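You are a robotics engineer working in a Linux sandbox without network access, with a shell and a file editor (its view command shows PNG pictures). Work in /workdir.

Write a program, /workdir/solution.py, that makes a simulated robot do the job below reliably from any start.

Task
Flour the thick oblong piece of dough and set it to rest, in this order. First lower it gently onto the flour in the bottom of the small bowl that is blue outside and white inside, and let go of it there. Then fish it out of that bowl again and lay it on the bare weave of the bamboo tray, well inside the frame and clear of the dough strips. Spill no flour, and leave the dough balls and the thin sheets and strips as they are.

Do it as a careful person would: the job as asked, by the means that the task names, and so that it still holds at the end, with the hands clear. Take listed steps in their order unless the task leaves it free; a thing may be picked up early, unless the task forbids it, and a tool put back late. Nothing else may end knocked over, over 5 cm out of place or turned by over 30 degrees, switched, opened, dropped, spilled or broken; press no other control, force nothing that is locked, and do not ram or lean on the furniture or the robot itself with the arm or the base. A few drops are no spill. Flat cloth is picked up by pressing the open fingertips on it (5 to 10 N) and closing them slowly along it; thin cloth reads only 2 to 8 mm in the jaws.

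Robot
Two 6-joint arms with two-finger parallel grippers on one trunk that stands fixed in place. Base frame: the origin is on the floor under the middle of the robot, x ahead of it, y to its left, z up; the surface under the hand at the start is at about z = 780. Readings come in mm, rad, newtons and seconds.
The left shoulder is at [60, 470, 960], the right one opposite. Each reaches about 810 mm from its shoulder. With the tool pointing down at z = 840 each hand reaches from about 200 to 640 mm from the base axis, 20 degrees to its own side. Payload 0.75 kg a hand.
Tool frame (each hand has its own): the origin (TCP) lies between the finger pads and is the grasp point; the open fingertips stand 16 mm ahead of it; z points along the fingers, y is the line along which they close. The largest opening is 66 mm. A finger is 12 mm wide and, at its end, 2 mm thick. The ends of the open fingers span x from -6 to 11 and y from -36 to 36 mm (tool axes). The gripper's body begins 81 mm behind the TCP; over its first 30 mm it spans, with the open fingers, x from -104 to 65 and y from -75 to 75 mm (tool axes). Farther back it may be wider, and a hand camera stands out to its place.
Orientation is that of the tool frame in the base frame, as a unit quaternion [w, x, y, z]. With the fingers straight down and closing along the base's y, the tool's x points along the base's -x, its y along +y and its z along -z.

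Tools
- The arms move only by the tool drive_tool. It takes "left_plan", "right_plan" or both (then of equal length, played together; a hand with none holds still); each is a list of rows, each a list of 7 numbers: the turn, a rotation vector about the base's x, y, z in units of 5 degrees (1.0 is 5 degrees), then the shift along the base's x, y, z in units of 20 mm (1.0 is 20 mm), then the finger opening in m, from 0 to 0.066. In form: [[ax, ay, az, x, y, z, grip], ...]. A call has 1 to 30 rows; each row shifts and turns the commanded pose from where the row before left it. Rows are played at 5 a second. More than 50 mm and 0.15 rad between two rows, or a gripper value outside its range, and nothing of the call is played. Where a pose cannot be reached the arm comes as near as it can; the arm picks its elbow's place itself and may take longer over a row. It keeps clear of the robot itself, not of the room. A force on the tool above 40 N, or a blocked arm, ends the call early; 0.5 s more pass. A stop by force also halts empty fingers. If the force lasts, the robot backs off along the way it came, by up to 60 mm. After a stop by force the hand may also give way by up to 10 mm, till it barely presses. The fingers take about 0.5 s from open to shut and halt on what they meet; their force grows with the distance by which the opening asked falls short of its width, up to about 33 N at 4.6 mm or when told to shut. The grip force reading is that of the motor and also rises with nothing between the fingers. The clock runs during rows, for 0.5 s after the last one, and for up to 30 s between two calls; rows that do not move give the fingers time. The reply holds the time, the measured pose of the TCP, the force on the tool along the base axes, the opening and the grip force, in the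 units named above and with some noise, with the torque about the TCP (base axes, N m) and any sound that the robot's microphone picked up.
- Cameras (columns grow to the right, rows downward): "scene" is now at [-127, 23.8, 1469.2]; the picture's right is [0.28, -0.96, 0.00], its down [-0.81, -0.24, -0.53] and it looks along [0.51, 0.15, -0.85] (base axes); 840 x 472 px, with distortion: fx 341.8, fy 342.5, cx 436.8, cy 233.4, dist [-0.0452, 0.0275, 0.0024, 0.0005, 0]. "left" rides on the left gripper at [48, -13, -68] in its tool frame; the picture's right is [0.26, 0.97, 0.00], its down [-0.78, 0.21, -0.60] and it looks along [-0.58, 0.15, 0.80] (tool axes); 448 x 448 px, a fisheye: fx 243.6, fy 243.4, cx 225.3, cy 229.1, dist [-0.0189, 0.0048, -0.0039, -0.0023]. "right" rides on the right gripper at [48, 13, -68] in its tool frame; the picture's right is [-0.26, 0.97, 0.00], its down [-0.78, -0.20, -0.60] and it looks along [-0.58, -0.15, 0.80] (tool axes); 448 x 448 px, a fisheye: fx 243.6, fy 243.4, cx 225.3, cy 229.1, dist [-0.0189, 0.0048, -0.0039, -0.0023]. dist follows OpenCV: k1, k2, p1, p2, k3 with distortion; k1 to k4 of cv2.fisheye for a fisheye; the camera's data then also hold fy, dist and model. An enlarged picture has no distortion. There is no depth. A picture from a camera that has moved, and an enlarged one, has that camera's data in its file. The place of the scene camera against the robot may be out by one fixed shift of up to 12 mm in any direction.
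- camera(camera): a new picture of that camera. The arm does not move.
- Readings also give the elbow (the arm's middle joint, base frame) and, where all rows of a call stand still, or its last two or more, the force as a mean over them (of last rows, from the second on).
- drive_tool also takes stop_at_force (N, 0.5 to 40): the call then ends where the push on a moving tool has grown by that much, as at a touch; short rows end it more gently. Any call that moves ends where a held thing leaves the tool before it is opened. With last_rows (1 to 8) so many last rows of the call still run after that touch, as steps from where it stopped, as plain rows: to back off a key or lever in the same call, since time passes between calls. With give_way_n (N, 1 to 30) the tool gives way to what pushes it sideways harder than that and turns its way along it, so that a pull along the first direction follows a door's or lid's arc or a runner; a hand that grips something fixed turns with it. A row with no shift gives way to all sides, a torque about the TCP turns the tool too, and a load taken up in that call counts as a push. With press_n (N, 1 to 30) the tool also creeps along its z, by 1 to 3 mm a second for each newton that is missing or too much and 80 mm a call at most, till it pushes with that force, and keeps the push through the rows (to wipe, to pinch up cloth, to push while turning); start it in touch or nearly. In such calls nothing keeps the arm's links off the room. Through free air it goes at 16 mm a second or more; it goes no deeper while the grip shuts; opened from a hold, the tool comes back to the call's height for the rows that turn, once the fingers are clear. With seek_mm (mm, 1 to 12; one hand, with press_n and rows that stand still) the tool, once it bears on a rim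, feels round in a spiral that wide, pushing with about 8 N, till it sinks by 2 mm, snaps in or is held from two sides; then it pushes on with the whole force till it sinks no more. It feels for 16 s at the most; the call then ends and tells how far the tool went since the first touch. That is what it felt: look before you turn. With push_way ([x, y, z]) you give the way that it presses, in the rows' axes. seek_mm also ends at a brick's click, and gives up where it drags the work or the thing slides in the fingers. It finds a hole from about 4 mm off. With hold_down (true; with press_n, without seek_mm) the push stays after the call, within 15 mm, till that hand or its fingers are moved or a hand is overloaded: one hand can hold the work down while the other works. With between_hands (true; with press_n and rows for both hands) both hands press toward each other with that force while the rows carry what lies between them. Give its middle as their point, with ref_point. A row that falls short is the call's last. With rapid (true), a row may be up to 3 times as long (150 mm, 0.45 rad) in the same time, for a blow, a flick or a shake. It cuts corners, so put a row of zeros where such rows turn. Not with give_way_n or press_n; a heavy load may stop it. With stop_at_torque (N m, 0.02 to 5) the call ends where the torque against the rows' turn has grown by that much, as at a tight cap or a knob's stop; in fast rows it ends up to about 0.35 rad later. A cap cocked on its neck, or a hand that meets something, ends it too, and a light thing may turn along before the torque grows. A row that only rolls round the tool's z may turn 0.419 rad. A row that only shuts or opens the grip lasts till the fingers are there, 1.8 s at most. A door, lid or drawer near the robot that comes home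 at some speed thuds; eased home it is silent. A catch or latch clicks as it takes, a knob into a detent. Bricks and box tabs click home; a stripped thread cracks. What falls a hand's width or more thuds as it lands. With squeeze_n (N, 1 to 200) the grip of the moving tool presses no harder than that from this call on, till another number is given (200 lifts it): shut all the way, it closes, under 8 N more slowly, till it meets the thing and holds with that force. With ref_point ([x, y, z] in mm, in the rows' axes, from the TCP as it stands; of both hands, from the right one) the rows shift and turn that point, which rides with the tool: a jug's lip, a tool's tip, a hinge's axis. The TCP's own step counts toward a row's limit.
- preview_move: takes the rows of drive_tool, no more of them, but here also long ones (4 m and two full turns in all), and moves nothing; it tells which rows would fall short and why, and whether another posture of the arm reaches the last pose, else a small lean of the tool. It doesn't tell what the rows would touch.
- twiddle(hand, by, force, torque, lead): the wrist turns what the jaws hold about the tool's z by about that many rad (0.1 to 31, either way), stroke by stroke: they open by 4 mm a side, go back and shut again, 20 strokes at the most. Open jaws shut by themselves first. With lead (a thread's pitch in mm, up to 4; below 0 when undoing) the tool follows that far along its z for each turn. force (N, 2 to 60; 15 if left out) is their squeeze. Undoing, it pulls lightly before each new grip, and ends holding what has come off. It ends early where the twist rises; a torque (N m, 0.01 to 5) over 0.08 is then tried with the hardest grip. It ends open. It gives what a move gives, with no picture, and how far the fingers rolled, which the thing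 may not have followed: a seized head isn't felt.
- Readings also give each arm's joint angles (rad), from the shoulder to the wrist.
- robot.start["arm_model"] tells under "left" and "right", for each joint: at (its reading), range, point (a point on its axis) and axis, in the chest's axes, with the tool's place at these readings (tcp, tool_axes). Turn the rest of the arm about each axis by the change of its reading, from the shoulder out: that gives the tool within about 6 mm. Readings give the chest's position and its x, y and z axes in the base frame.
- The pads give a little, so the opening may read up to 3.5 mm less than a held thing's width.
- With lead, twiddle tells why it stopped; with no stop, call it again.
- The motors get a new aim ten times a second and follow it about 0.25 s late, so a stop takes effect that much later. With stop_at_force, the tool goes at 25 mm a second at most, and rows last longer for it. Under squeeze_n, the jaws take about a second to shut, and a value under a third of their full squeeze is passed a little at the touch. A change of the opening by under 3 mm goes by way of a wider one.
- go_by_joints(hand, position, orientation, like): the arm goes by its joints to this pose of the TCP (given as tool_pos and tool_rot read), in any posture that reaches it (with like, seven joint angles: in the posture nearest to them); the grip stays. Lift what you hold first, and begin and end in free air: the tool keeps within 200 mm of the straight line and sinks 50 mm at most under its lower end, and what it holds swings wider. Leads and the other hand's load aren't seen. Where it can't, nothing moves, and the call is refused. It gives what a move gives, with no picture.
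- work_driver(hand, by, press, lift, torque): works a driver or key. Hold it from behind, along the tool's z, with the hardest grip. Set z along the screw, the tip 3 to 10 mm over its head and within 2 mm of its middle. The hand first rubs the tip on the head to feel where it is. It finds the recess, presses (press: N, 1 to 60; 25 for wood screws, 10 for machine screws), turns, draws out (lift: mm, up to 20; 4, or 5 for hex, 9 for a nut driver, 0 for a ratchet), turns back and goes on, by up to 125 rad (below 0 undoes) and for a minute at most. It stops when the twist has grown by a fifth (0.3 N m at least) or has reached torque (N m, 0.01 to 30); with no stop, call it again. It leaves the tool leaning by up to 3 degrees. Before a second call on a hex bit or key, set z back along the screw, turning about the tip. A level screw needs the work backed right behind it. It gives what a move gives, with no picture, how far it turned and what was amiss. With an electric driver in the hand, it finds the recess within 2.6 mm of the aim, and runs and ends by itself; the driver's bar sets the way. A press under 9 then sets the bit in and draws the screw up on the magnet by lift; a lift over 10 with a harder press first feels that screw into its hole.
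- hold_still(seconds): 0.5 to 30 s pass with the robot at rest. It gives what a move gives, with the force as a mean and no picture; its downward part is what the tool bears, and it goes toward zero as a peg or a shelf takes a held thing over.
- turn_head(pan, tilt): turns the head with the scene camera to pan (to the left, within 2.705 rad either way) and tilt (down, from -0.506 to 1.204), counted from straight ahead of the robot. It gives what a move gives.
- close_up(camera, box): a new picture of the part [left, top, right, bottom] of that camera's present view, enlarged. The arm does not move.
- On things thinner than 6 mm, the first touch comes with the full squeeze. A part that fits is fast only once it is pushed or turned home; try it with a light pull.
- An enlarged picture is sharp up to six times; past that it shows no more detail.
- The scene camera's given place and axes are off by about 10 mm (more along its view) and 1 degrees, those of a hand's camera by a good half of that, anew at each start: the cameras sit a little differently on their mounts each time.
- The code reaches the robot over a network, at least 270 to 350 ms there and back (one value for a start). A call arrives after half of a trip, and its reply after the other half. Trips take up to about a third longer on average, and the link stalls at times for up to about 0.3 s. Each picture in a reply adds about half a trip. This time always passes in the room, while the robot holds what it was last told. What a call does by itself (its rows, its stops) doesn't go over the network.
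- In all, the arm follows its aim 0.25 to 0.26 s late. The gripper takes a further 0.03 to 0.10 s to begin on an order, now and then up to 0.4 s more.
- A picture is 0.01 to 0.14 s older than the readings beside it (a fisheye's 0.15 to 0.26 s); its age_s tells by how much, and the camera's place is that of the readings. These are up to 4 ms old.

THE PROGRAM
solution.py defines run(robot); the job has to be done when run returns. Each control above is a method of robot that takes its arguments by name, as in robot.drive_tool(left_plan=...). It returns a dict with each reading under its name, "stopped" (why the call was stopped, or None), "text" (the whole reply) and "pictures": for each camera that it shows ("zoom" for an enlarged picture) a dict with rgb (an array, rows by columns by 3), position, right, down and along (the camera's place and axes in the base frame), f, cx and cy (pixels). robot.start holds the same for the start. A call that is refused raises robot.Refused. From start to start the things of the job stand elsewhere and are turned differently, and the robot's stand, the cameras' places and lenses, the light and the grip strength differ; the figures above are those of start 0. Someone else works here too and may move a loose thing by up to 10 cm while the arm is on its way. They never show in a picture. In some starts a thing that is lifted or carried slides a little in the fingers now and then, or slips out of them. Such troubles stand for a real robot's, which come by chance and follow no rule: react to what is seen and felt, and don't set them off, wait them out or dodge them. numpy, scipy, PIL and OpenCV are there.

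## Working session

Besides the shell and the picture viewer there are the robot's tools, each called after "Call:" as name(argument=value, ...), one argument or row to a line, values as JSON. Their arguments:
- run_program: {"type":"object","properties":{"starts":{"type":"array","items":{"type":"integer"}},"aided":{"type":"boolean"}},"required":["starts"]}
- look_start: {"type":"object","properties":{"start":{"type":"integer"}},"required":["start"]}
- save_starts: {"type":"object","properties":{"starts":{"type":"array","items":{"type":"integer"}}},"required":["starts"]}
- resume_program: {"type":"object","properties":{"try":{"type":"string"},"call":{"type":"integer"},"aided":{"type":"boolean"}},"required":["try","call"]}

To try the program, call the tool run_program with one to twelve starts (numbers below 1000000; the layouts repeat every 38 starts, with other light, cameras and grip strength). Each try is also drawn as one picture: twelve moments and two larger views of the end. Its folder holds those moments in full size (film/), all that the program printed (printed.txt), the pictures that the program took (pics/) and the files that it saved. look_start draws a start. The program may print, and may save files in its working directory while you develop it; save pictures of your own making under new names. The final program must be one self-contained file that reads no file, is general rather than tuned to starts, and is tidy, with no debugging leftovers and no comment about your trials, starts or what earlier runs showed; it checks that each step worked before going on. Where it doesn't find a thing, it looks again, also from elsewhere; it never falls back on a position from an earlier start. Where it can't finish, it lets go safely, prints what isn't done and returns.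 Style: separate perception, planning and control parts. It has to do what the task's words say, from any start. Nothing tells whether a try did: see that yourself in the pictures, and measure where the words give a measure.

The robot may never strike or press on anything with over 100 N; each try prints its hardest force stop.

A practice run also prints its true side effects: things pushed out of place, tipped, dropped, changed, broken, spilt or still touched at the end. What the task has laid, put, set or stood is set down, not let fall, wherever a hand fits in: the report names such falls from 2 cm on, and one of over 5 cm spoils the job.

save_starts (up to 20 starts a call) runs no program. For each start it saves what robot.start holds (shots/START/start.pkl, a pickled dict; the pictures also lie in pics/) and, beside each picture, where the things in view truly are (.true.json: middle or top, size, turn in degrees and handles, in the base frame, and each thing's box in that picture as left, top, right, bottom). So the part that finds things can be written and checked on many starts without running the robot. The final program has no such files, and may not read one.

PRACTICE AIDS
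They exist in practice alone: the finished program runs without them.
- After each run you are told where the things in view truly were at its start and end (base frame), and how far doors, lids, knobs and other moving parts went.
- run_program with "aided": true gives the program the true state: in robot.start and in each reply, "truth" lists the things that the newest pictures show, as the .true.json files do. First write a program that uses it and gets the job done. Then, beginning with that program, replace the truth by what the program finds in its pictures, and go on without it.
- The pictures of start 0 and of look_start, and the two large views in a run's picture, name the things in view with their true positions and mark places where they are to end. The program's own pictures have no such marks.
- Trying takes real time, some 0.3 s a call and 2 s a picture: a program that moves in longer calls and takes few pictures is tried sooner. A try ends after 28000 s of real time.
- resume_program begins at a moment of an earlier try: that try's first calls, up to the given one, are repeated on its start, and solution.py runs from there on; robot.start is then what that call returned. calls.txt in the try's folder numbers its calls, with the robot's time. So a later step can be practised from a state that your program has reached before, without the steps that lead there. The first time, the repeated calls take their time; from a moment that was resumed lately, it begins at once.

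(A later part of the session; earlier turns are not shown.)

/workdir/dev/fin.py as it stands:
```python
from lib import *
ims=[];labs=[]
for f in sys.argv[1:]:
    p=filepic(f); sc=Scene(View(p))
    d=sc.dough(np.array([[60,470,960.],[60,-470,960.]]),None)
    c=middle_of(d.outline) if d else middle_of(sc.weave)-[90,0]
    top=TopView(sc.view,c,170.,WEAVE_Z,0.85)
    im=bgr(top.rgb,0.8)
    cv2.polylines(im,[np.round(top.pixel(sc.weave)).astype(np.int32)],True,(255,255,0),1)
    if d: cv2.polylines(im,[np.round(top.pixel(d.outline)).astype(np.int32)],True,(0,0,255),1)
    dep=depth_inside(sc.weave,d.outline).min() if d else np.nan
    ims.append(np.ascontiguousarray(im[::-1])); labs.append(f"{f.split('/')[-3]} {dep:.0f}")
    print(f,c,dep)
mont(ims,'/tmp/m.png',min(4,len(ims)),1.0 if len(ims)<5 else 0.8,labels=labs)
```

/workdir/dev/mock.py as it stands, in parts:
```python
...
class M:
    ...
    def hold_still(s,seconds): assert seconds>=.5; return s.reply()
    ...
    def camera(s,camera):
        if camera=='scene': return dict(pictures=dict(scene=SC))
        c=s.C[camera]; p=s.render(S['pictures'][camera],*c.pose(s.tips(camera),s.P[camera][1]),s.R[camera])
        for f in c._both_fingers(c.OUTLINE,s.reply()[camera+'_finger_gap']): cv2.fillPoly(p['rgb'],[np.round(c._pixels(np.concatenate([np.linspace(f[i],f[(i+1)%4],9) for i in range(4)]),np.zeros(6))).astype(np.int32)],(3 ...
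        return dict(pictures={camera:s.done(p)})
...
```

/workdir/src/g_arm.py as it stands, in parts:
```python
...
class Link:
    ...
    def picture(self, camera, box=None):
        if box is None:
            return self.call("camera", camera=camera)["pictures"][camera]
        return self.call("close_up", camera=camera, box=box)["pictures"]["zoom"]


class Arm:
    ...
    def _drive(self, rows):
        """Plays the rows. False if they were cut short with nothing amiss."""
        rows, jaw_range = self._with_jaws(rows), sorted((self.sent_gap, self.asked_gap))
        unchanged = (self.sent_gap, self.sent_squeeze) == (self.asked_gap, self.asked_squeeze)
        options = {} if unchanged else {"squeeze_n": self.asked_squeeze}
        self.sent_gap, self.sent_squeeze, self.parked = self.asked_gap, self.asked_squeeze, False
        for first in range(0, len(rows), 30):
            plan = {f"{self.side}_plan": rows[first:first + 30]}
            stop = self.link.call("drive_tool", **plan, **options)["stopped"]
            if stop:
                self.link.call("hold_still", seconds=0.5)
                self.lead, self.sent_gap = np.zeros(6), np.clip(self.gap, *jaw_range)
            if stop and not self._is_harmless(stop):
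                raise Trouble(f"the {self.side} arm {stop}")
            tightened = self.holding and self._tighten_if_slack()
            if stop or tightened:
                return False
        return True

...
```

Call:
run_program(
  starts=[1026,1027,1028,1029,1030,1031,1032,1033,1034,1035,1036,1037],
)

```text
start 1026: the program ran to its end; ended at 245 s after 135 calls; force stops 0; side effects: none; picture: runs/135_start1026/film.png
truly, at the start (base frame, mm): flattened dough piece middle [427.0, -165.0, 784.0]; cereal bowl middle [283.0, 183.0, 814.0], turned -112.0 degrees; bamboo tray middle [730.0, 472.0, 796.0], turned -90.0 degrees; floury dough bowl middle [608.0, 108.0, 827.0], turned -90.0 degrees; purple spatula middle [522.0, -246.0, 784.0], turned -151.0 degrees; dough lump middle [616.0, 124.0, 827.0]
truly, at the end (base frame, mm): flattened dough piece middle [658.0, 505.0, 797.0]; cereal bowl middle [283.0, 183.0, 814.0], turned -112.0 degrees; bamboo tray middle [730.0, 472.0, 796.0], turned -90.0 degrees; pasta machine crank middle [503.0, -445.0, 871.0], turned to -0.0 degrees (shut 0.0, open 360.0); left fine noodle roller middle [561.0, -585.0, 887.0], turned to 0.0 degrees (shut 0.0, open 360.0); right wide noodle roller middle [562.0, -567.0, 887.0], turned to 0.0 degrees (shut 0.0, open 360.0); right fine noodle roller middle [560.0, -602.0, 887.0], turned to 0.0 degrees (shut 0.0, open 360.0); left wide noodle roller middle [563.0, -550.0, 887.0], turned to 0.0 degrees (shut 0.0, open 360.0); plain roller middle [566.0, -498.0, 880.0], turned to -0.0 degrees (shut 0.0, open 360.0); thickness dial middle [668.0, -486.0, 880.0], turned to 45.0 degrees (shut 0.0, open 270.0)
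truly, parts that move: pasta machine crank turns from 0 (shut) to 360 (open) degrees: -0 at the start, -0 to -0 on the way, -0 at the end; left fine noodle roller turns from 0 (shut) to 360 (open) degrees: 0 at the start, 0 to 0 on the way, 0 at the end; right wide noodle roller turns from 0 (shut) to 360 (open) degrees: 0 at the start, 0 to 0 on the way, 0 at the end; right fine noodle roller turns from 0 (shut) to 360 (open) degrees: 0 at the start, 0 to 0 on the way, 0 at the end; plain roller turns from 0 (shut) to 360 (open) degrees: -0 at the start, -0 to -0 on the way, -0 at the end; thickness dial turns from 0 (shut) to 270 (open) degrees: 45 at the start, 45 to 45 on the way, 45 at the end; left wide noodle roller turns from 0 (shut) to 360 (open) degrees: 0 at the start, 0 to 0 on the way, 0 at the end
Done: the floured dough rests on the tray's bare weave.

start 1027: the program ran to its end; ended at 263 s after 142 calls; force stops 0; side effects: none; picture: runs/135_start1027/film.png
truly, at the start (base frame, mm): flattened dough piece middle [427.0, -215.0, 784.0]; cereal bowl middle [280.0, 116.0, 814.0], turned -58.0 degrees; bamboo tray middle [742.0, 454.0, 796.0], turned 89.0 degrees; floury dough bowl middle [608.0, 58.0, 827.0], turned -90.0 degrees; dough lump middle [616.0, 74.0, 827.0]; purple spatula middle [522.0, -296.0, 784.0], turned -151.0 degrees; rested dough strip middle [609.0, 483.0, 791.0], its own corners [[688.0, 466.0, 790.0], [688.0, 493.0, 791.0], [531.0, 499.0, 791.0], [530.0, 472.0, 791.0]], 100% lying open; rested dough strip middle [621.0, 520.0, 791.0], its own corners [[709.0, 504.0, 790.0], [709.0, 535.0, 791.0], [532.0, 536.0, 791.0], [533.0, 505.0, 791.0]], 100% lying open; rested dough strip middle [606.0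, 559.0, 791.0], its own corners [[681.0, 544.0, 790.0], [681.0, 570.0, 790.0], [532.0, 573.0, 790.0], [532.0, 547.0, 790.0]], 100% lying open
truly, at the end (base frame, mm): flattened dough piece middle [623.0, 379.0, 802.0]; cereal bowl middle [280.0, 116.0, 814.0], turned -58.0 degrees; bamboo tray middle [742.0, 454.0, 796.0], turned 89.0 degrees; pasta machine crank middle [503.0, -495.0, 871.0], turned to -0.0 degrees (shut 0.0, open 360.0); left wide noodle roller middle [563.0, -600.0, 887.0], turned to 0.0 degrees (shut 0.0, open 360.0); right wide noodle roller middle [562.0, -617.0, 887.0], turned to 0.0 degrees (shut 0.0, open 360.0); plain roller middle [566.0, -548.0, 880.0], turned to -0.0 degrees (shut 0.0, open 360.0); left fine noodle roller middle [561.0, -635.0, 887.0], turned to 0.0 degrees (shut 0.0, open 360.0); right fine noodle roller middle [560.0, -652.0, 887.0], turned to 0.0 degrees (shut 0.0, open 360.0); thickness dial middle [668.0, -536.0, 880.0], turned to 45.0 degrees (shut 0.0, open 270.0); rested dough strip middle [606.0, 559.0, 791.0], its own corners [[681.0, 544.0, 790.0], [681.0, 570.0, 790.0], [532.0, 573.0, 790.0], [532.0, 547.0, 790.0]], 100% lying open; rested dough strip middle [609.0, 483.0, 791.0], its own corners [[688.0, 466.0, 790.0], [688.0, 493.0, 791.0], [531.0, 499.0, 791.0], [530.0, 472.0, 791.0]], 100% lying open; rested dough strip middle [618.0, 597.0, 791.0], its own corners [[700.0, 577.0, 791.0], [701.0, 606.0, 791.0], [536.0, 615.0, 790.0], [535.0, 586.0, 791.0]], 100% lying open; rested dough strip middle [621.0, 520.0, 791.0], its own corners [[709.0, 504.0, 790.0], [709.0, 535.0, 791.0], [532.0, 536.0, 791.0], [533.0, 505.0, 791.0]], 100% lying open
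truly, parts that move: pasta machine crank turns from 0 (shut) to 360 (open) degrees: -0 at the start, -0 to -0 on the way, -0 at the end; right fine noodle roller turns from 0 (shut) to 360 (open) degrees: 0 at the start, 0 to 0 on the way, 0 at the end; thickness dial turns from 0 (shut) to 270 (open) degrees: 45 at the start, 45 to 45 on the way, 45 at the end; left wide noodle roller turns from 0 (shut) to 360 (open) degrees: 0 at the start, 0 to 0 on the way, 0 at the end; right wide noodle roller turns from 0 (shut) to 360 (open) degrees: 0 at the start, 0 to 0 on the way, 0 at the end; plain roller turns from 0 (shut) to 360 (open) degrees: -0 at the start, -0 to -0 on the way, -0 at the end; left fine noodle roller turns from 0 (shut) to 360 (open) degrees: 0 at the start, 0 to 0 on the way, 0 at the end
Looking again, since the left hand has lost the dough.
Done: the floured dough rests on the tray's bare weave.

start 1028: the program ran to its end; ended at 206 s after 107 calls; force stops 0; side effects: none; picture: runs/135_start1028/film.png
truly, at the start (base frame, mm): flattened dough piece middle [427.0, -265.0, 784.0]; cereal bowl middle [328.0, -4.0, 814.0], turned -60.0 degrees; bamboo tray middle [730.0, 373.0, 796.0], turned -90.0 degrees; floury dough bowl middle [608.0, 8.0, 827.0], turned -90.0 degrees; dough lump middle [616.0, 24.0, 827.0]; purple spatula middle [522.0, -346.0, 784.0], turned -151.0 degrees
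truly, at the end (base frame, mm): flattened dough piece middle [677.0, 404.0, 797.0]; cereal bowl middle [328.0, -4.0, 814.0], turned -60.0 degrees; bamboo tray middle [730.0, 373.0, 796.0], turned -90.0 degrees; pasta machine crank middle [503.0, -545.0, 871.0], turned to -0.0 degrees (shut 0.0, open 360.0); plain roller middle [566.0, -598.0, 880.0], turned to -0.0 degrees (shut 0.0, open 360.0); left wide noodle roller middle [563.0, -649.0, 887.0], turned to 0.0 degrees (shut 0.0, open 360.0); right wide noodle roller middle [562.0, -666.0, 887.0], turned to 0.0 degrees (shut 0.0, open 360.0); left fine noodle roller middle [561.0, -685.0, 887.0], turned to 0.0 degrees (shut 0.0, open 360.0); right fine noodle roller middle [560.0, -702.0, 887.0], turned to 0.0 degrees (shut 0.0, open 360.0); thickness dial middle [668.0, -586.0, 880.0], turned to 45.0 degrees (shut 0.0, open 270.0); purple spatula middle [522.0, -346.0, 784.0], turned -151.0 degrees
truly, parts that move: pasta machine crank turns from 0 (shut) to 360 (open) degrees: -0 at the start, -0 to -0 on the way, -0 at the end; plain roller turns from 0 (shut) to 360 (open) degrees: -0 at the start, -0 to -0 on the way, -0 at the end; right wide noodle roller turns from 0 (shut) to 360 (open) degrees: 0 at the start, 0 to 0 on the way, 0 at the end; left fine noodle roller turns from 0 (shut) to 360 (open) degrees: 0 at the start, 0 to 0 on the way, 0 at the end; right fine noodle roller turns from 0 (shut) to 360 (open) degrees: 0 at the start, 0 to 0 on the way, 0 at the end; thickness dial turns from 0 (shut) to 270 (open) degrees: 45 at the start, 45 to 45 on the way, 45 at the end; left wide noodle roller turns from 0 (shut) to 360 (open) degrees: 0 at the start, 0 to 0 on the way, 0 at the end
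Done: the floured dough rests on the tray's bare weave.

start 1029: the program ran to its end; ended at 249 s after 132 calls; force stops 0; side effects: none; picture: runs/135_start1029/film.png
truly, at the start (base frame, mm): flattened dough piece middle [427.0, -215.0, 784.0]; cereal bowl middle [303.0, 143.0, 814.0], turned -30.0 degrees; bamboo tray middle [680.0, 440.0, 796.0], turned -95.0 degrees; floury dough bowl middle [608.0, 58.0, 827.0], turned -90.0 degrees; dough lump middle [616.0, 74.0, 827.0]; purple spatula middle [522.0, -296.0, 784.0], turned -151.0 degrees
truly, at the end (base frame, mm): flattened dough piece middle [624.0, 490.0, 798.0]; cereal bowl middle [303.0, 143.0, 814.0], turned -30.0 degrees; bamboo tray middle [680.0, 440.0, 796.0], turned -95.0 degrees; pasta machine crank middle [503.0, -495.0, 871.0], turned to -0.0 degrees (shut 0.0, open 360.0); left wide noodle roller middle [563.0, -599.0, 887.0], turned to 0.0 degrees (shut 0.0, open 360.0); right wide noodle roller middle [562.0, -616.0, 887.0], turned to 0.0 degrees (shut 0.0, open 360.0); plain roller middle [566.0, -548.0, 880.0], turned to -0.0 degrees (shut 0.0, open 360.0); left fine noodle roller middle [561.0, -635.0, 887.0], turned to 0.0 degrees (shut 0.0, open 360.0); right fine noodle roller middle [560.0, -652.0, 887.0], turned to 0.0 degrees (shut 0.0, open 360.0); thickness dial middle [668.0, -536.0, 880.0], turned to 45.0 degrees (shut 0.0, open 270.0)
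truly, parts that move: pasta machine crank turns from 0 (shut) to 360 (open) degrees: -0 at the start, -0 to -0 on the way, -0 at the end; right wide noodle roller turns from 0 (shut) to 360 (open) degrees: 0 at the start, 0 to 0 on the way, 0 at the end; plain roller turns from 0 (shut) to 360 (open) degrees: -0 at the start, -0 to -0 on the way, -0 at the end; right fine noodle roller turns from 0 (shut) to 360 (open) degrees: 0 at the start, 0 to 0 on the way, 0 at the end; thickness dial turns from 0 (shut) to 270 (open) degrees: 45 at the start, 45 to 45 on the way, 45 at the end; left wide noodle roller turns from 0 (shut) to 360 (open) degrees: 0 at the start, 0 to 0 on the way, 0 at the end; left fine noodle roller turns from 0 (shut) to 360 (open) degrees: 0 at the start, 0 to 0 on the way, 0 at the end
Done: the floured dough rests on the tray's bare weave.

start 1030: the program ran to its end; ended at 213 s after 111 calls; force stops 0; side effects: none; picture: runs/135_start1030/film.png
truly, at the start (base frame, mm): flattened dough piece middle [427.0, -215.0, 784.0]; cereal bowl middle [373.0, 93.0, 814.0], turned 154.0 degrees; bamboo tray middle [730.0, 422.0, 796.0], turned -90.0 degrees; floury dough bowl middle [608.0, 58.0, 827.0], turned -90.0 degrees; dough lump middle [616.0, 74.0, 827.0]; purple spatula middle [522.0, -296.0, 784.0], turned -151.0 degrees
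truly, at the end (base frame, mm): flattened dough piece middle [657.0, 468.0, 798.0]; cereal bowl middle [373.0, 93.0, 814.0], turned 154.0 degrees; bamboo tray middle [730.0, 422.0, 796.0], turned -90.0 degrees; pasta machine crank middle [503.0, -495.0, 871.0], turned to -0.0 degrees (shut 0.0, open 360.0); left wide noodle roller middle [563.0, -600.0, 887.0], turned to 0.0 degrees (shut 0.0, open 360.0); right wide noodle roller middle [562.0, -617.0, 887.0], turned to 0.0 degrees (shut 0.0, open 360.0); left fine noodle roller middle [561.0, -635.0, 887.0], turned to 0.0 degrees (shut 0.0, open 360.0); plain roller middle [566.0, -548.0, 880.0], turned to -0.0 degrees (shut 0.0, open 360.0); right fine noodle roller middle [560.0, -652.0, 887.0], turned to 0.0 degrees (shut 0.0, open 360.0); thickness dial middle [668.0, -536.0, 880.0], turned to 45.0 degrees (shut 0.0, open 270.0)
truly, parts that move: pasta machine crank turns from 0 (shut) to 360 (open) degrees: -0 at the start, -0 to -0 on the way, -0 at the end; right wide noodle roller turns from 0 (shut) to 360 (open) degrees: 0 at the start, 0 to 0 on the way, 0 at the end; left fine noodle roller turns from 0 (shut) to 360 (open) degrees: 0 at the start, 0 to 0 on the way, 0 at the end; plain roller turns from 0 (shut) to 360 (open) degrees: -0 at the start, -0 to -0 on the way, -0 at the end; right fine noodle roller turns from 0 (shut) to 360 (open) degrees: 0 at the start, 0 to 0 on the way, 0 at the end; thickness dial turns from 0 (shut) to 270 (open) degrees: 45 at the start, 45 to 45 on the way, 45 at the end; left wide noodle roller turns from 0 (shut) to 360 (open) degrees: 0 at the start, 0 to 0 on the way, 0 at the end
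Done: the floured dough rests on the tray's bare weave.

start 1031: the program ran to its end; ended at 206 s after 104 calls; force stops 0; side effects: none; picture: runs/135_start1031/film.png
truly, at the start (base frame, mm): flattened dough piece middle [477.0, -215.0, 784.0]; cereal bowl middle [325.0, -41.0, 814.0], turned -148.0 degrees; bamboo tray middle [775.0, 445.0, 796.0], turned 93.0 degrees; floury dough bowl middle [658.0, 58.0, 827.0], turned -90.0 degrees; dough lump middle [666.0, 74.0, 827.0]
truly, at the end (base frame, mm): flattened dough piece middle [666.0, 362.0, 797.0]; cereal bowl middle [325.0, -41.0, 814.0], turned -148.0 degrees; bamboo tray middle [775.0, 445.0, 796.0], turned 93.0 degrees; pasta machine crank middle [553.0, -495.0, 871.0], turned to -0.0 degrees (shut 0.0, open 360.0); left wide noodle roller middle [613.0, -600.0, 887.0], turned to 0.0 degrees (shut 0.0, open 360.0); right wide noodle roller middle [612.0, -617.0, 887.0], turned to 0.0 degrees (shut 0.0, open 360.0); plain roller middle [616.0, -548.0, 880.0], turned to -0.0 degrees (shut 0.0, open 360.0); left fine noodle roller middle [611.0, -635.0, 887.0], turned to 0.0 degrees (shut 0.0, open 360.0); right fine noodle roller middle [610.0, -652.0, 887.0], turned to 0.0 degrees (shut 0.0, open 360.0); rested dough strip middle [632.0, 540.0, 791.0], its own corners [[707.0, 530.0, 791.0], [705.0, 556.0, 790.0], [557.0, 548.0, 790.0], [559.0, 523.0, 790.0]], 100% lying open; rested dough strip middle [641.0, 578.0, 791.0], its own corners [[724.0, 565.0, 791.0], [723.0, 594.0, 791.0], [558.0, 591.0, 790.0], [559.0, 562.0, 791.0]], 100% lying open
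truly, parts that move: pasta machine crank turns from 0 (shut) to 360 (open) degrees: -0 at the start, -0 to -0 on the way, -0 at the end; right wide noodle roller turns from 0 (shut) to 360 (open) degrees: 0 at the start, 0 to 0 on the way, 0 at the end; plain roller turns from 0 (shut) to 360 (open) degrees: -0 at the start, -0 to -0 on the way, -0 at the end; right fine noodle roller turns from 0 (shut) to 360 (open) degrees: 0 at the start, 0 to 0 on the way, 0 at the end; left wide noodle roller turns from 0 (shut) to 360 (open) degrees: 0 at the start, 0 to 0 on the way, 0 at the end; thickness dial turns from 0 (shut) to 270 (open) degrees: 45 at the start, 45 to 45 on the way, 45 at the end; left fine noodle roller turns from 0 (shut) to 360 (open) degrees: 0 at the start, 0 to 0 on the way, 0 at the end
Done: the floured dough rests on the tray's bare weave.

start 1032: the program ran to its end; ended at 255 s after 134 calls; force stops 0; side effects: none; picture: runs/135_start1032/film.png
truly, at the start (base frame, mm): flattened dough piece middle [427.0, -215.0, 784.0]; cereal bowl middle [328.0, 155.0, 814.0], turned 115.0 degrees; bamboo tray middle [730.0, 422.0, 796.0], turned -90.0 degrees; floury dough bowl middle [608.0, 58.0, 827.0], turned -90.0 degrees; dough lump middle [616.0, 74.0, 827.0]; purple spatula middle [522.0, -296.0, 784.0], turned -151.0 degrees
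truly, at the end (base frame, mm): flattened dough piece middle [660.0, 457.0, 797.0]; cereal bowl middle [328.0, 155.0, 814.0], turned 115.0 degrees; bamboo tray middle [730.0, 422.0, 796.0], turned -90.0 degrees; pasta machine crank middle [503.0, -495.0, 871.0], turned to -0.0 degrees (shut 0.0, open 360.0); left wide noodle roller middle [563.0, -600.0, 887.0], turned to 0.0 degrees (shut 0.0, open 360.0); right wide noodle roller middle [562.0, -617.0, 887.0], turned to 0.0 degrees (shut 0.0, open 360.0); plain roller middle [566.0, -548.0, 880.0], turned to -0.0 degrees (shut 0.0, open 360.0); left fine noodle roller middle [561.0, -635.0, 887.0], turned to 0.0 degrees (shut 0.0, open 360.0); right fine noodle roller middle [560.0, -652.0, 887.0], turned to 0.0 degrees (shut 0.0, open 360.0); thickness dial middle [668.0, -536.0, 880.0], turned to 45.0 degrees (shut 0.0, open 270.0)
truly, parts that move: pasta machine crank turns from 0 (shut) to 360 (open) degrees: -0 at the start, -0 to -0 on the way, -0 at the end; right wide noodle roller turns from 0 (shut) to 360 (open) degrees: 0 at the start, 0 to 0 on the way, 0 at the end; plain roller turns from 0 (shut) to 360 (open) degrees: -0 at the start, -0 to -0 on the way, -0 at the end; right fine noodle roller turns from 0 (shut) to 360 (open) degrees: 0 at the start, 0 to 0 on the way, 0 at the end; thickness dial turns from 0 (shut) to 270 (open) degrees: 45 at the start, 45 to 45 on the way, 45 at the end; left wide noodle roller turns from 0 (shut) to 360 (open) degrees: 0 at the start, 0 to 0 on the way, 0 at the end; left fine noodle roller turns from 0 (shut) to 360 (open) degrees: 0 at the start, 0 to 0 on the way, 0 at the end
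Done: the floured dough rests on the tray's bare weave.

start 1033: the program ran to its end; ended at 196 s after 105 calls; force stops 0; side effects: none; picture: runs/135_start1033/film.png
truly, at the start (base frame, mm): flattened dough piece middle [427.0, -165.0, 784.0]; cereal bowl middle [304.0, 57.0, 814.0], turned -105.0 degrees; bamboo tray middle [730.0, 472.0, 796.0], turned -90.0 degrees; dough lump middle [616.0, 124.0, 827.0]; floury dough bowl middle [608.0, 108.0, 827.0], turned -90.0 degrees; purple spatula middle [522.0, -246.0, 784.0], turned -151.0 degrees; pasta machine crank middle [503.0, -445.0, 871.0], turned to -0.0 degrees (shut 0.0, open 360.0); dough sheet middle [676.0, -235.0, 782.0]
truly, at the end (base frame, mm): flattened dough piece middle [662.0, 495.0, 797.0]; cereal bowl middle [304.0, 57.0, 814.0], turned -105.0 degrees; bamboo tray middle [730.0, 472.0, 796.0], turned -90.0 degrees; pasta machine crank middle [503.0, -445.0, 871.0], turned to -0.0 degrees (shut 0.0, open 360.0); right wide noodle roller middle [562.0, -567.0, 887.0], turned to 0.0 degrees (shut 0.0, open 360.0); left fine noodle roller middle [561.0, -585.0, 887.0], turned to 0.0 degrees (shut 0.0, open 360.0); left wide noodle roller middle [563.0, -550.0, 887.0], turned to 0.0 degrees (shut 0.0, open 360.0); right fine noodle roller middle [560.0, -602.0, 887.0], turned to 0.0 degrees (shut 0.0, open 360.0); plain roller middle [566.0, -498.0, 880.0], turned to -0.0 degrees (shut 0.0, open 360.0); thickness dial middle [668.0, -486.0, 880.0], turned to 45.0 degrees (shut 0.0, open 270.0)
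truly, parts that move: pasta machine crank turns from 0 (shut) to 360 (open) degrees: -0 at the start, -0 to -0 on the way, -0 at the end; right wide noodle roller turns from 0 (shut) to 360 (open) degrees: 0 at the start, 0 to 0 on the way, 0 at the end; right fine noodle roller turns from 0 (shut) to 360 (open) degrees: 0 at the start, 0 to 0 on the way, 0 at the end; plain roller turns from 0 (shut) to 360 (open) degrees: -0 at the start, -0 to -0 on the way, -0 at the end; left wide noodle roller turns from 0 (shut) to 360 (open) degrees: 0 at the start, 0 to 0 on the way, 0 at the end; thickness dial turns from 0 (shut) to 270 (open) degrees: 45 at the start, 45 to 45 on the way, 45 at the end; left fine noodle roller turns from 0 (shut) to 360 (open) degrees: 0 at the start, 0 to 0 on the way, 0 at the end
Done: the floured dough rests on the tray's bare weave.

start 1034: the program ran to its end; ended at 208 s after 108 calls; force stops 0; side effects: none; picture: runs/135_start1034/film.png
truly, at the start (base frame, mm): flattened dough piece middle [477.0, -215.0, 784.0]; cereal bowl middle [326.0, 125.0, 814.0], turned -133.0 degrees; bamboo tray middle [780.0, 422.0, 796.0], turned -90.0 degrees; floury dough bowl middle [658.0, 58.0, 827.0], turned -90.0 degrees; dough lump middle [666.0, 74.0, 827.0]; purple spatula middle [572.0, -296.0, 784.0], turned -151.0 degrees
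truly, at the end (base frame, mm): flattened dough piece middle [693.0, 477.0, 798.0]; cereal bowl middle [326.0, 125.0, 814.0], turned -133.0 degrees; bamboo tray middle [780.0, 422.0, 796.0], turned -90.0 degrees; pasta machine crank middle [553.0, -495.0, 871.0], turned to -0.0 degrees (shut 0.0, open 360.0); left wide noodle roller middle [613.0, -600.0, 887.0], turned to 0.0 degrees (shut 0.0, open 360.0); right wide noodle roller middle [612.0, -617.0, 887.0], turned to 0.0 degrees (shut 0.0, open 360.0); left fine noodle roller middle [611.0, -635.0, 887.0], turned to 0.0 degrees (shut 0.0, open 360.0); plain roller middle [616.0, -548.0, 880.0], turned to -0.0 degrees (shut 0.0, open 360.0); right fine noodle roller middle [610.0, -652.0, 887.0], turned to 0.0 degrees (shut 0.0, open 360.0)
truly, parts that move: pasta machine crank turns from 0 (shut) to 360 (open) degrees: -0 at the start, -0 to -0 on the way, -0 at the end; right wide noodle roller turns from 0 (shut) to 360 (open) degrees: 0 at the start, 0 to 0 on the way, 0 at the end; plain roller turns from 0 (shut) to 360 (open) degrees: -0 at the start, -0 to -0 on the way, -0 at the end; right fine noodle roller turns from 0 (shut) to 360 (open) degrees: 0 at the start, 0 to 0 on the way, 0 at the end; left wide noodle roller turns from 0 (shut) to 360 (open) degrees: 0 at the start, 0 to 0 on the way, 0 at the end; thickness dial turns from 0 (shut) to 270 (open) degrees: 45 at the start, 45 to 45 on the way, 45 at the end; left fine noodle roller turns from 0 (shut) to 360 (open) degrees: 0 at the start, 0 to 0 on the way, 0 at the end
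Done: the floured dough rests on the tray's bare weave.

start 1035: the program ran to its end; ended at 299 s after 167 calls; force stops 0; side effects: none; picture: runs/135_start1035/film.png
truly, at the start (base frame, mm): flattened dough piece middle [427.0, -265.0, 784.0]; cereal bowl middle [322.0, 58.0, 814.0], turned -89.0 degrees; bamboo tray middle [730.0, 373.0, 796.0], turned -90.0 degrees; floury dough bowl middle [608.0, 8.0, 827.0], turned -90.0 degrees; dough lump middle [616.0, 24.0, 827.0]; purple spatula middle [522.0, -346.0, 784.0], turned -151.0 degrees
truly, at the end (base frame, mm): flattened dough piece middle [669.0, 419.0, 800.0]; cereal bowl middle [322.0, 58.0, 814.0], turned -89.0 degrees; bamboo tray middle [730.0, 373.0, 796.0], turned -90.0 degrees; pasta machine crank middle [503.0, -545.0, 871.0], turned to -0.0 degrees (shut 0.0, open 360.0); plain roller middle [566.0, -598.0, 880.0], turned to -0.0 degrees (shut 0.0, open 360.0); left wide noodle roller middle [563.0, -649.0, 887.0], turned to 0.0 degrees (shut 0.0, open 360.0); right wide noodle roller middle [562.0, -666.0, 887.0], turned to 0.0 degrees (shut 0.0, open 360.0); right fine noodle roller middle [560.0, -702.0, 887.0], turned to 0.0 degrees (shut 0.0, open 360.0); thickness dial middle [668.0, -586.0, 880.0], turned to 45.0 degrees (shut 0.0, open 270.0); purple spatula middle [522.0, -346.0, 784.0], turned -151.0 degrees
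truly, parts that move: pasta machine crank turns from 0 (shut) to 360 (open) degrees: -0 at the start, -0 to -0 on the way, -0 at the end; thickness dial turns from 0 (shut) to 270 (open) degrees: 45 at the start, 45 to 45 on the way, 45 at the end; plain roller turns from 0 (shut) to 360 (open) degrees: -0 at the start, -0 to -0 on the way, -0 at the end; right wide noodle roller turns from 0 (shut) to 360 (open) degrees: 0 at the start, 0 to 0 on the way, 0 at the end; right fine noodle roller turns from 0 (shut) to 360 (open) degrees: 0 at the start, 0 to 0 on the way, 0 at the end; left wide noodle roller turns from 0 (shut) to 360 (open) degrees: 0 at the start, 0 to 0 on the way, 0 at the end
Looking again, since the right hand has lost the dough.
Looking again, since the right hand has lost the dough.
Done: the floured dough rests on the tray's bare weave.

start 1036: the program ran to its end; ended at 206 s after 113 calls; force stops 0; side effects: none; picture: runs/135_start1036/film.png
truly, at the start (base frame, mm): flattened dough piece middle [427.0, -215.0, 784.0]; cereal bowl middle [350.0, -80.0, 814.0], turned -52.0 degrees; bamboo tray middle [730.0, 423.0, 796.0], turned -90.0 degrees; purple spatula middle [522.0, -296.0, 784.0], turned -151.0 degrees; dough lump middle [616.0, 74.0, 827.0]; floury dough bowl middle [608.0, 58.0, 827.0], turned -90.0 degrees
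truly, at the end (base frame, mm): flattened dough piece middle [679.0, 459.0, 797.0]; cereal bowl middle [350.0, -80.0, 814.0], turned -52.0 degrees; bamboo tray middle [730.0, 423.0, 796.0], turned -90.0 degrees; pasta machine crank middle [503.0, -495.0, 871.0], turned to -0.0 degrees (shut 0.0, open 360.0); left wide noodle roller middle [563.0, -599.0, 887.0], turned to 0.0 degrees (shut 0.0, open 360.0); right wide noodle roller middle [562.0, -616.0, 887.0], turned to 0.0 degrees (shut 0.0, open 360.0); left fine noodle roller middle [561.0, -635.0, 887.0], turned to 0.0 degrees (shut 0.0, open 360.0); plain roller middle [566.0, -548.0, 880.0], turned to -0.0 degrees (shut 0.0, open 360.0); right fine noodle roller middle [560.0, -652.0, 887.0], turned to 0.0 degrees (shut 0.0, open 360.0); thickness dial middle [668.0, -536.0, 880.0], turned to 45.0 degrees (shut 0.0, open 270.0)
truly, parts that move: pasta machine crank turns from 0 (shut) to 360 (open) degrees: -0 at the start, -0 to -0 on the way, -0 at the end; right wide noodle roller turns from 0 (shut) to 360 (open) degrees: 0 at the start, 0 to 0 on the way, 0 at the end; left fine noodle roller turns from 0 (shut) to 360 (open) degrees: 0 at the start, 0 to 0 on the way, 0 at the end; plain roller turns from 0 (shut) to 360 (open) degrees: -0 at the start, -0 to -0 on the way, -0 at the end; left wide noodle roller turns from 0 (shut) to 360 (open) degrees: 0 at the start, 0 to 0 on the way, 0 at the end; right fine noodle roller turns from 0 (shut) to 360 (open) degrees: 0 at the start, 0 to 0 on the way, 0 at the end; thickness dial turns from 0 (shut) to 270 (open) degrees: 45 at the start, 45 to 45 on the way, 45 at the end
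Done: the floured dough rests on the tray's bare weave.

start 1037: the program ran to its end; ended at 193 s after 102 calls; force stops 0; side effects: none; picture: runs/135_start1037/film.png
truly, at the start (base frame, mm): flattened dough piece middle [427.0, -265.0, 784.0]; cereal bowl middle [324.0, 48.0, 814.0], turned -136.0 degrees; bamboo tray middle [743.0, 414.0, 796.0], turned 89.0 degrees; floury dough bowl middle [608.0, 8.0, 827.0], turned -90.0 degrees; dough lump middle [616.0, 24.0, 827.0]; purple spatula middle [522.0, -346.0, 784.0], turned -151.0 degrees; rested dough strip middle [610.0, 443.0, 791.0], its own corners [[689.0, 426.0, 790.0], [689.0, 453.0, 791.0], [532.0, 460.0, 791.0], [531.0, 433.0, 791.0]], 100% lying open
truly, at the end (base frame, mm): flattened dough piece middle [641.0, 339.0, 799.0]; cereal bowl middle [324.0, 48.0, 814.0], turned -135.0 degrees; bamboo tray middle [743.0, 414.0, 796.0], turned 89.0 degrees; pasta machine crank middle [503.0, -545.0, 871.0], turned to -0.0 degrees (shut 0.0, open 360.0); plain roller middle [566.0, -598.0, 880.0], turned to -0.0 degrees (shut 0.0, open 360.0); left wide noodle roller middle [563.0, -649.0, 887.0], turned to 0.0 degrees (shut 0.0, open 360.0); right wide noodle roller middle [562.0, -666.0, 887.0], turned to 0.0 degrees (shut 0.0, open 360.0); left fine noodle roller middle [561.0, -685.0, 887.0], turned to 0.0 degrees (shut 0.0, open 360.0); right fine noodle roller middle [560.0, -702.0, 887.0], turned to 0.0 degrees (shut 0.0, open 360.0); thickness dial middle [668.0, -586.0, 880.0], turned to 45.0 degrees (shut 0.0, open 270.0); rested dough strip middle [608.0, 519.0, 791.0], its own corners [[682.0, 504.0, 790.0], [682.0, 530.0, 790.0], [533.0, 534.0,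 790.0], [533.0, 508.0, 790.0]], 100% lying open; rested dough strip middle [619.0, 557.0, 791.0], its own corners [[702.0, 537.0, 791.0], [703.0, 566.0, 791.0], [537.0, 576.0, 790.0], [536.0, 547.0, 791.0]], 100% lying open; purple spatula middle [522.0, -346.0, 784.0], turned -151.0 degrees; rested dough strip middle [622.0, 481.0, 791.0], its own corners [[710.0, 465.0, 790.0], [710.0, 496.0, 791.0], [533.0, 496.0, 791.0], [534.0, 466.0, 791.0]], 100% lying open; rested dough strip middle [610.0, 443.0, 791.0], its own corners [[689.0, 426.0, 790.0], [689.0, 453.0, 791.0], [532.0, 460.0, 791.0], [531.0, 433.0, 791.0]], 100% lying open
truly, parts that move: pasta machine crank turns from 0 (shut) to 360 (open) degrees: -0 at the start, -0 to -0 on the way, -0 at the end; thickness dial turns from 0 (shut) to 270 (open) degrees: 45 at the start, 45 to 45 on the way, 45 at the end; plain roller turns from 0 (shut) to 360 (open) degrees: -0 at the start, -0 to -0 on the way, -0 at the end; left wide noodle roller turns from 0 (shut) to 360 (open) degrees: 0 at the start, 0 to 0 on the way, 0 at the end; right wide noodle roller turns from 0 (shut) to 360 (open) degrees: 0 at the start, 0 to 0 on the way, 0 at the end; left fine noodle roller turns from 0 (shut) to 360 (open) degrees: 0 at the start, 0 to 0 on the way, 0 at the end; right fine noodle roller turns from 0 (shut) to 360 (open) degrees: 0 at the start, 0 to 0 on the way, 0 at the end
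Done: the floured dough rests on the tray's bare weave.
```

```bash
cd /workdir/dev; cp ../solution.py /tmp/final_135.py; grep -H "" ../runs/135_*/printed.txt | cut -c9-220; python fin.py $(for d in ../runs/135_*; do ls $d/pics/*_zoom.png | tail -1; done) 2>&1 | awk '{print substr($1,9,14), $NF}'
```

```text
135_start1026/printed.txt:Done: the floured dough rests on the tray's bare weave.
135_start1027/printed.txt:Looking again, since the left hand has lost the dough.
135_start1027/printed.txt:Done: the floured dough rests on the tray's bare weave.
135_start1028/printed.txt:Done: the floured dough rests on the tray's bare weave.
135_start1029/printed.txt:Done: the floured dough rests on the tray's bare weave.
135_start1030/printed.txt:Done: the floured dough rests on the tray's bare weave.
135_start1031/printed.txt:Done: the floured dough rests on the tray's bare weave.
135_start1032/printed.txt:Done: the floured dough rests on the tray's bare weave.
135_start1033/printed.txt:Done: the floured dough rests on the tray's bare weave.
135_start1034/printed.txt:Done: the floured dough rests on the tray's bare weave.
135_start1035/printed.txt:Looking again, since the right hand has lost the dough.
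135_start1035/printed.txt:Looking again, since the right hand has lost the dough.
135_start1035/printed.txt:Done: the floured dough rests on the tray's bare weave.
135_start1036/printed.txt:Done: the floured dough rests on the tray's bare weave.
135_start1037/printed.txt:Done: the floured dough rests on the tray's bare weave.
135_start1026/ 77.89736837660179
135_start1027/ 35.3780741856715
135_start1028/ 60.166435825965294
135_start1029/ 78.54635199526905
135_start1030/ 84.40379138403677
135_start1031/ 46.389654018972806
135_start1032/ 80.62257748298549
135_start1033/ 72.11102550927978
135_start1034/ 67.28892220141479
135_start1035/ 77.17512552629896
135_start1036/ 61.741396161732524
135_start1037/ 50.0
```

```bash
cd /workdir/runs; head -c 600 135_start1035/calls.txt; echo; for s in 1027 1035; do echo == $s; awk '{printf "%s | ", substr($0,1,40)}' 135_start$s/calls.txt | sed 's/drive_tool/d/g; s/hold_still/H/g; s/camera/c/g; s/close_up/z/g' | cut -c1-3000; echo; done
```

```text
1 3.0 s drive_tool
2 6.3 s drive_tool
3 7.8 s turn_head
4 8.2 s camera
5 8.8 s close_up
6 14.2 s drive_tool
7 14.6 s camera
8 17.7 s drive_tool
9 18.1 s camera
10 23.2 s drive_tool
11 23.6 s camera
12 27.5 s drive_tool
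13 27.9 s camera
14 38.6 s drive_tool
15 39.7 s drive_tool
16 43.8 s drive_tool
17 44.1 s close_up
18 48.8 s drive_tool
19 49.2 s camera
20 51.0 s drive_tool
21 51.3 s camera
22 53.4 s drive_tool
23 53.7 s camera
24 55.2 s drive_tool
25 55.6 s camera
26 57.6 s drive_tool
27 57.9 s camera
28 59.6 s drive_tool
29 60.6 s drive_tool
30 61.7 s drive_tool
31 62.8 s drive_tool
32 63.9 
== 1027
1 2.1 s d | 2 5.6 s d | 3 7.0 s turn_head | 4 7.3 s c | 5 7.8 s z | 6 14.0 s d | 7 14.3 s c | 8 17.3 s d | 9 17.6 s c | 10 22.3 s d | 11 22.6 s c | 12 26.6 s d | 13 26.9 s c | 14 37.1 s d | 15 38.2 s d | 16 42.6 s d | 17 43.0 s z | 18 48.0 s d | 19 48.3 s c | 20 50.0 s d | 21 50.3 s c | 22 52.4 s d | 23 52.7 s c | 24 54.2 s d | 25 54.6 s c | 26 56.3 s d | 27 56.7 s c | 28 58.6 s d | 29 60.2 s d | 30 60.5 s c | 31 62.2 s d | 32 63.2 s d | 33 64.2 s d | 34 65.3 s d | 35 66.3 s d | 36 67.3 s d | 37 71.9 s d | 38 73.2 s H | 39 74.8 s d | 40 76.4 s d | 41 78.7 s d | 42 80.5 s d | 43 83.3 s d | 44 87.0 s d | 45 87.3 s c | 46 88.8 s d | 47 89.1 s c | 48 90.6 s d | 49 90.9 s c | 50 92.7 s d | 51 94.4 s d | 52 95.6 s d | 53 96.9 s d | 54 98.1 s d | 55 99.3 s d | 56 100.4 s d | 57 101.5 s d | 58 103.9 s d | 59 106.8 s d | 60 108.2 s d | 61 112.7 s d | 62 113.0 s z | 63 117.4 s d | 64 117.8 s c | 65 121.1 s d | 66 121.5 s c | 67 125.9 s d | 68 126.2 s c | 69 129.5 s d | 70 129.8 s c | 71 137.5 s d | 72 138.5 s d | 73 141.8 s d | 74 142.1 s z | 75 146.3 s d | 76 146.7 s c | 77 151.6 s d | 78 151.9 s c | 79 152.5 s z | 80 154.3 s d | 81 154.6 s c | 82 155.2 s z | 83 157.2 s d | 84 159.0 s d | 85 160.2 s d | 86 161.5 s d | 87 162.7 s d | 88 163.7 s d | 89 170.6 s d | 90 172.4 s d | 91 174.2 s d | 92 176.2 s d | 93 177.6 s H | 94 179.1 s d | 95 180.2 s d | 96 181.5 s H | 97 183.8 s d | 98 185.2 s d | 99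 189.9 s d | 100 191.2 s H | 101 193.8 s d | 102 195.3 s d | 103 197.5 s d | 104 197.8 s z | 105 202.0 s d | 106 202.4 s c | 107 206.3 s d | 108 206.6 s c | 109 208.8 s d | 110 209.1 s c | 111 211.2 s d | 112 211.5 s c | 113 213.3 s d | 114 213.6 s c | 115 216.6 s d | 116 217.8 s d | 117 219.1 s d | 118 220.1 s d | 119 222.6 s d | 120 223.8 s d | 121 225.6 s d | 122 227.3 s d | 123 228.7 s H | 124 229.7 s d | 125 230.7 s d | 126 232.2 s d | 127 233.6 s H | 128 235.2 s d | 129 237.0 s d | 130 240.8 s d | 131 243.0 s d | 132 243.4 s z | 133 245.7 s d | 134 247.0 s d | 135 248.2 s d | 136 249.4 s d | 137 250.5 s d | 138 254.8 s d | 139 257.6 s d | 140 259.3 s d | 141 262.1 s d | 142 262.4 s z | 

== 1035
1 3.0 s d | 2 6.3 s d | 3 7.8 s turn_head | 4 8.2 s c | 5 8.8 s z | 6 14.2 s d | 7 14.6 s c | 8 17.7 s d | 9 18.1 s c | 10 23.2 s d | 11 23.6 s c | 12 27.5 s d | 13 27.9 s c | 14 38.6 s d | 15 39.7 s d | 16 43.8 s d | 17 44.1 s z | 18 48.8 s d | 19 49.2 s c | 20 51.0 s d | 21 51.3 s c | 22 53.4 s d | 23 53.7 s c | 24 55.2 s d | 25 55.6 s c | 26 57.6 s d | 27 57.9 s c | 28 59.6 s d | 29 60.6 s d | 30 61.7 s d | 31 62.8 s d | 32 63.9 s d | 33 65.1 s d | 34 69.0 s d | 35 70.1 s d | 36 72.9 s d | 37 74.5 s H | 38 75.8 s H | 39 77.4 s d | 40 78.8 s H | 41 81.5 s d | 42 83.5 s d | 43 87.8 s d | 44 88.1 s z | 45 92.9 s d | 46 93.2 s c | 47 95.1 s d | 48 95.4 s c | 49 97.5 s d | 50 97.9 s c | 51 99.7 s d | 52 100.1 s c | 53 102.9 s d | 54 104.4 s d | 55 105.4 s d | 56 106.5 s d | 57 107.5 s d | 58 108.6 s d | 59 109.7 s d | 60 112.2 s d | 61 113.8 s d | 62 114.9 s d | 63 116.2 s H | 64 118.3 s d | 65 120.2 s d | 66 123.3 s d | 67 126.8 s d | 68 127.2 s c | 69 128.6 s d | 70 128.9 s c | 71 130.4 s d | 72 130.8 s c | 73 133.0 s d | 74 134.4 s H | 75 135.8 s H | 76 137.4 s d | 77 138.7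 s H | 78 141.6 s d | 79 143.5 s d | 80 147.8 s d | 81 148.1 s z | 82 152.3 s d | 83 152.7 s c | 84 156.4 s d | 85 156.8 s c | 86 160.9 s d | 87 161.2 s c | 88 164.6 s d | 89 165.0 s c | 90 173.0 s d | 91 176.4 s d | 92 176.8 s z | 93 181.8 s d | 94 182.1 s c | 95 182.7 s z | 96 184.3 s d | 97 184.6 s c | 98 185.2 s z | 99 187.2 s d | 100 189.1 s d | 101 190.3 s d | 102 191.6 s d | 103 192.8 s d | 104 193.9 s d | 105 196.1 s d | 106 197.7 s d | 107 199.5 s d | 108 200.9 s d | 109 202.3 s H | 110 203.3 s d | 111 204.4 s d | 112 206.9 s d | 113 208.5 s d | 114 211.0 s d | 115 213.0 s d | 116 213.4 s c | 117 214.7 s d | 118 215.1 s c | 119 216.6 s d | 120 217.0 s c | 121 218.7 s d | 122 220.2 s d | 123 221.5 s d | 124 222.7 s d | 125 223.9 s d | 126 225.0 s d | 127 227.7 s d | 128 230.5 s d | 129 232.0 s d | 130 235.8 s d | 131 236.2 s z | 132 240.5 s d | 133 240.9 s c | 134 245.6 s d | 135 246.0 s c | 136 246.6 s z | 137 248.5 s d | 138 248.9 s c | 139 249.4 s z | 140 251.4 s d | 141 253.3 s d | 142 254.5 s d | 143 255.8 s d | 144 257.1 s d | 145 258.2 s d | 146 260.3 s d | 147 261.9 s d | 148 263.5 s d | 149 265.3 s d | 150 266.4 s d | 151 267.4 s d | 152 269.7 s d | 153 271.2 s d | 154 274.1 s d | 155 278.0 s d | 156 278.4 s z | 157 280.6 s d | 158 281.9 s d | 159 283.2 s d | 160 284.4 s d | 161 285.7 s d | 162 286.7 s d | 163 291.0 s d | 164 294.1 s d | 165 295.5 s d | 166 298.6 s d | 167 298.9 s z | 
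```

View /workdir/runs/135_start1035/film.png

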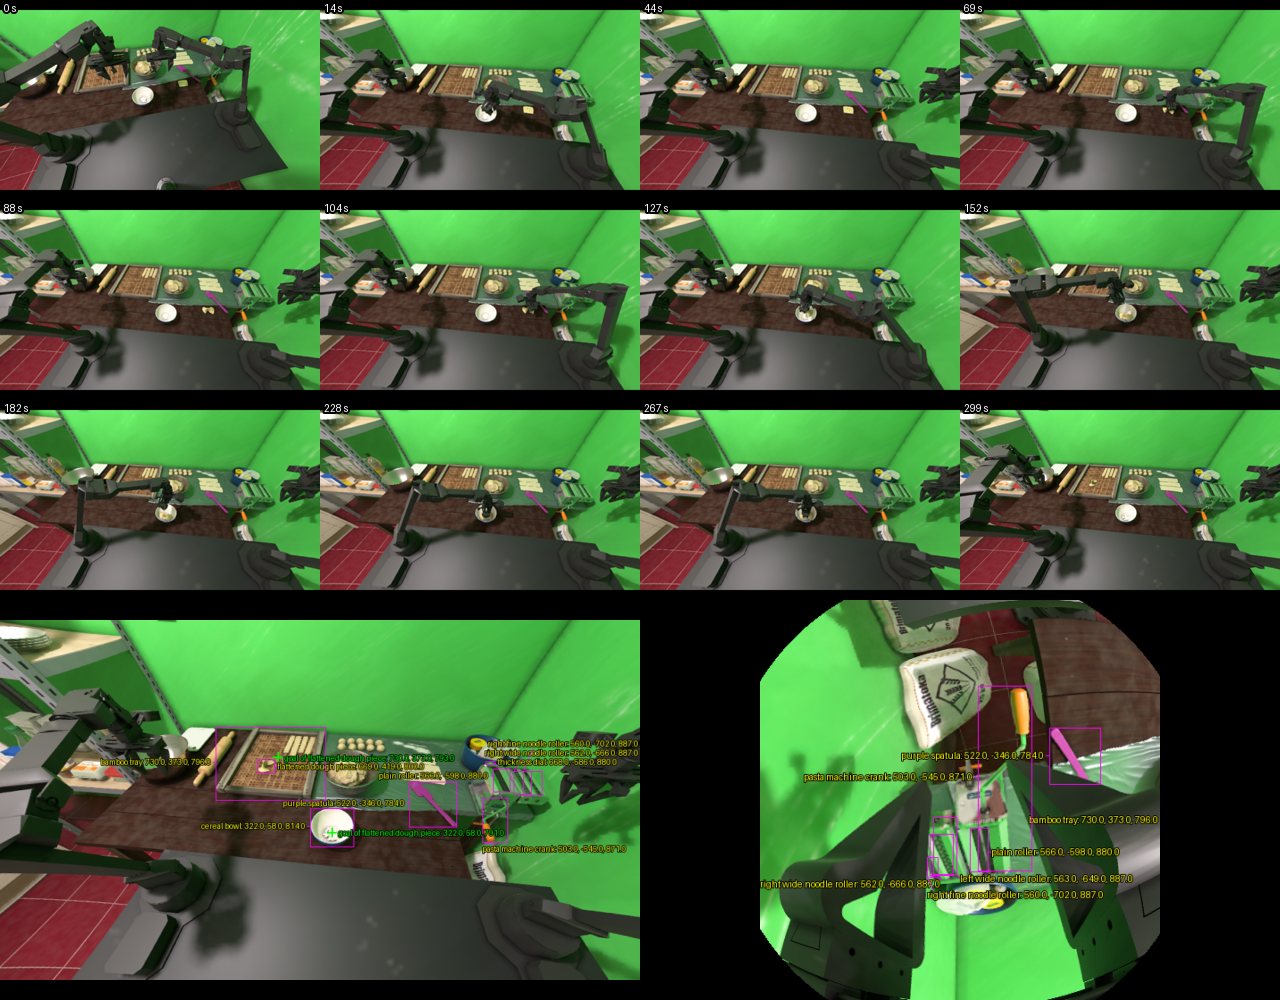

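```bash
cd /workdir; cat > solution.py <<'E'
import numpy as np
def run(robot):
    r=robot.start
    if 'left_tool_pos' not in r: r=robot.hold_still(seconds=0.5)
    h=min(('left','right'),key=lambda s:r[s+'_tool_pos'][2])
    p=robot.camera(camera=h)
    print(h,r[h+'_tool_pos'],r[h+'_finger_gap'],r[h+'_finger_force'],r.get('stopped'),[np.round(np.array(t['centre'])-r[h+'_tool_pos']).tolist() for t in p.get('truth',[]) if t['name'].startswith('flatt')],[l for l in r['text'].split('\n') if 'sound' in l or 'hear' in l])
E
cp solution.py dev/peek.py
```

```text
(no output)
```

Call:
resume_program(
  try="135_start1035",
  call=35,
  aided=true,
)

```text
start 1035: the program ran to its end; ended at 71 s after 1 calls; force stops 0; side effects: dough piece is still touched; picture: runs/136_start1035/film.png
truly, at the start (base frame, mm): flattened dough piece middle [427.0, -265.0, 784.0]; cereal bowl middle [322.0, 58.0, 814.0], turned -89.0 degrees; bamboo tray middle [730.0, 373.0, 796.0], turned -90.0 degrees; floury dough bowl middle [608.0, 8.0, 827.0], turned -90.0 degrees; dough lump middle [616.0, 24.0, 827.0]; purple spatula middle [522.0, -346.0, 784.0], turned -151.0 degrees
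truly, at the end (base frame, mm): flattened dough piece middle [424.0, -265.0, 788.0]; cereal bowl middle [322.0, 58.0, 814.0], turned -89.0 degrees; bamboo tray middle [730.0, 373.0, 796.0], turned -90.0 degrees; purple spatula middle [522.0, -346.0, 784.0], turned -151.0 degrees; dough sheet middle [676.0, -335.0, 782.0]; pasta machine crank middle [503.0, -545.0, 871.0], turned to -0.0 degrees (shut 0.0, open 360.0); dough sheet middle [740.0, -335.0, 782.0]; floury dough bowl middle [608.0, 8.0, 827.0], turned -90.0 degrees; dough lump middle [616.0, 24.0, 827.0]; plain roller middle [566.0, -598.0, 880.0], turned to -0.0 degrees (shut 0.0, open 360.0); dough sheet middle [804.0, -326.0, 782.0]; thickness dial middle [668.0, -586.0, 880.0], turned to 45.0 degrees (shut 0.0, open 270.0)
truly, parts that move: pasta machine crank turns from 0 (shut) to 360 (open) degrees: -0 at the start, -0 to -0 on the way, -0 at the end; thickness dial turns from 0 (shut) to 270 (open) degrees: 45 at the start, 45 to 45 on the way, 45 at the end; plain roller turns from 0 (shut) to 360 (open) degrees: -0 at the start, -0 to -0 on the way, -0 at the end
right [424.7, -254.0, 795.9] 15.1 2.9 None [[-1.0, -11.0, -8.0]] []
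```

Call:
resume_program(
  try="135_start1035",
  call=36,
  aided=true,
)

```text
start 1035: the program ran to its end; ended at 74 s after 1 calls; force stops 0; side effects: none; picture: runs/137_start1035/film.png
truly, at the start (base frame, mm): flattened dough piece middle [427.0, -265.0, 784.0]; cereal bowl middle [322.0, 58.0, 814.0], turned -89.0 degrees; bamboo tray middle [730.0, 373.0, 796.0], turned -90.0 degrees; floury dough bowl middle [608.0, 8.0, 827.0], turned -90.0 degrees; dough lump middle [616.0, 24.0, 827.0]; purple spatula middle [522.0, -346.0, 784.0], turned -151.0 degrees
truly, at the end (base frame, mm): flattened dough piece middle [423.0, -265.0, 788.0]; cereal bowl middle [322.0, 58.0, 814.0], turned -89.0 degrees; bamboo tray middle [730.0, 373.0, 796.0], turned -90.0 degrees; purple spatula middle [522.0, -346.0, 784.0], turned -151.0 degrees; dough sheet middle [676.0, -335.0, 782.0]; pasta machine crank middle [503.0, -545.0, 871.0], turned to -0.0 degrees (shut 0.0, open 360.0); floury dough bowl middle [608.0, 8.0, 827.0], turned -90.0 degrees; dough sheet middle [740.0, -335.0, 782.0]; dough lump middle [616.0, 24.0, 827.0]; plain roller middle [566.0, -598.0, 880.0], turned to -0.0 degrees (shut 0.0, open 360.0); dough sheet middle [804.0, -326.0, 782.0]; thickness dial middle [668.0, -586.0, 880.0], turned to 45.0 degrees (shut 0.0, open 270.0)
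truly, parts that move: pasta machine crank turns from 0 (shut) to 360 (open) degrees: -0 at the start, -0 to -0 on the way, -0 at the end; plain roller turns from 0 (shut) to 360 (open) degrees: -0 at the start, -0 to -0 on the way, -0 at the end; thickness dial turns from 0 (shut) to 270 (open) degrees: 45 at the start, 45 to 45 on the way, 45 at the end
right [425.5, -256.2, 837.5] 11.3 0.1 stopped in row 6 (right hand): the held thing left the tool; the commanded pose is now the measured one [[-2.0, -9.0, -50.0]] []
```

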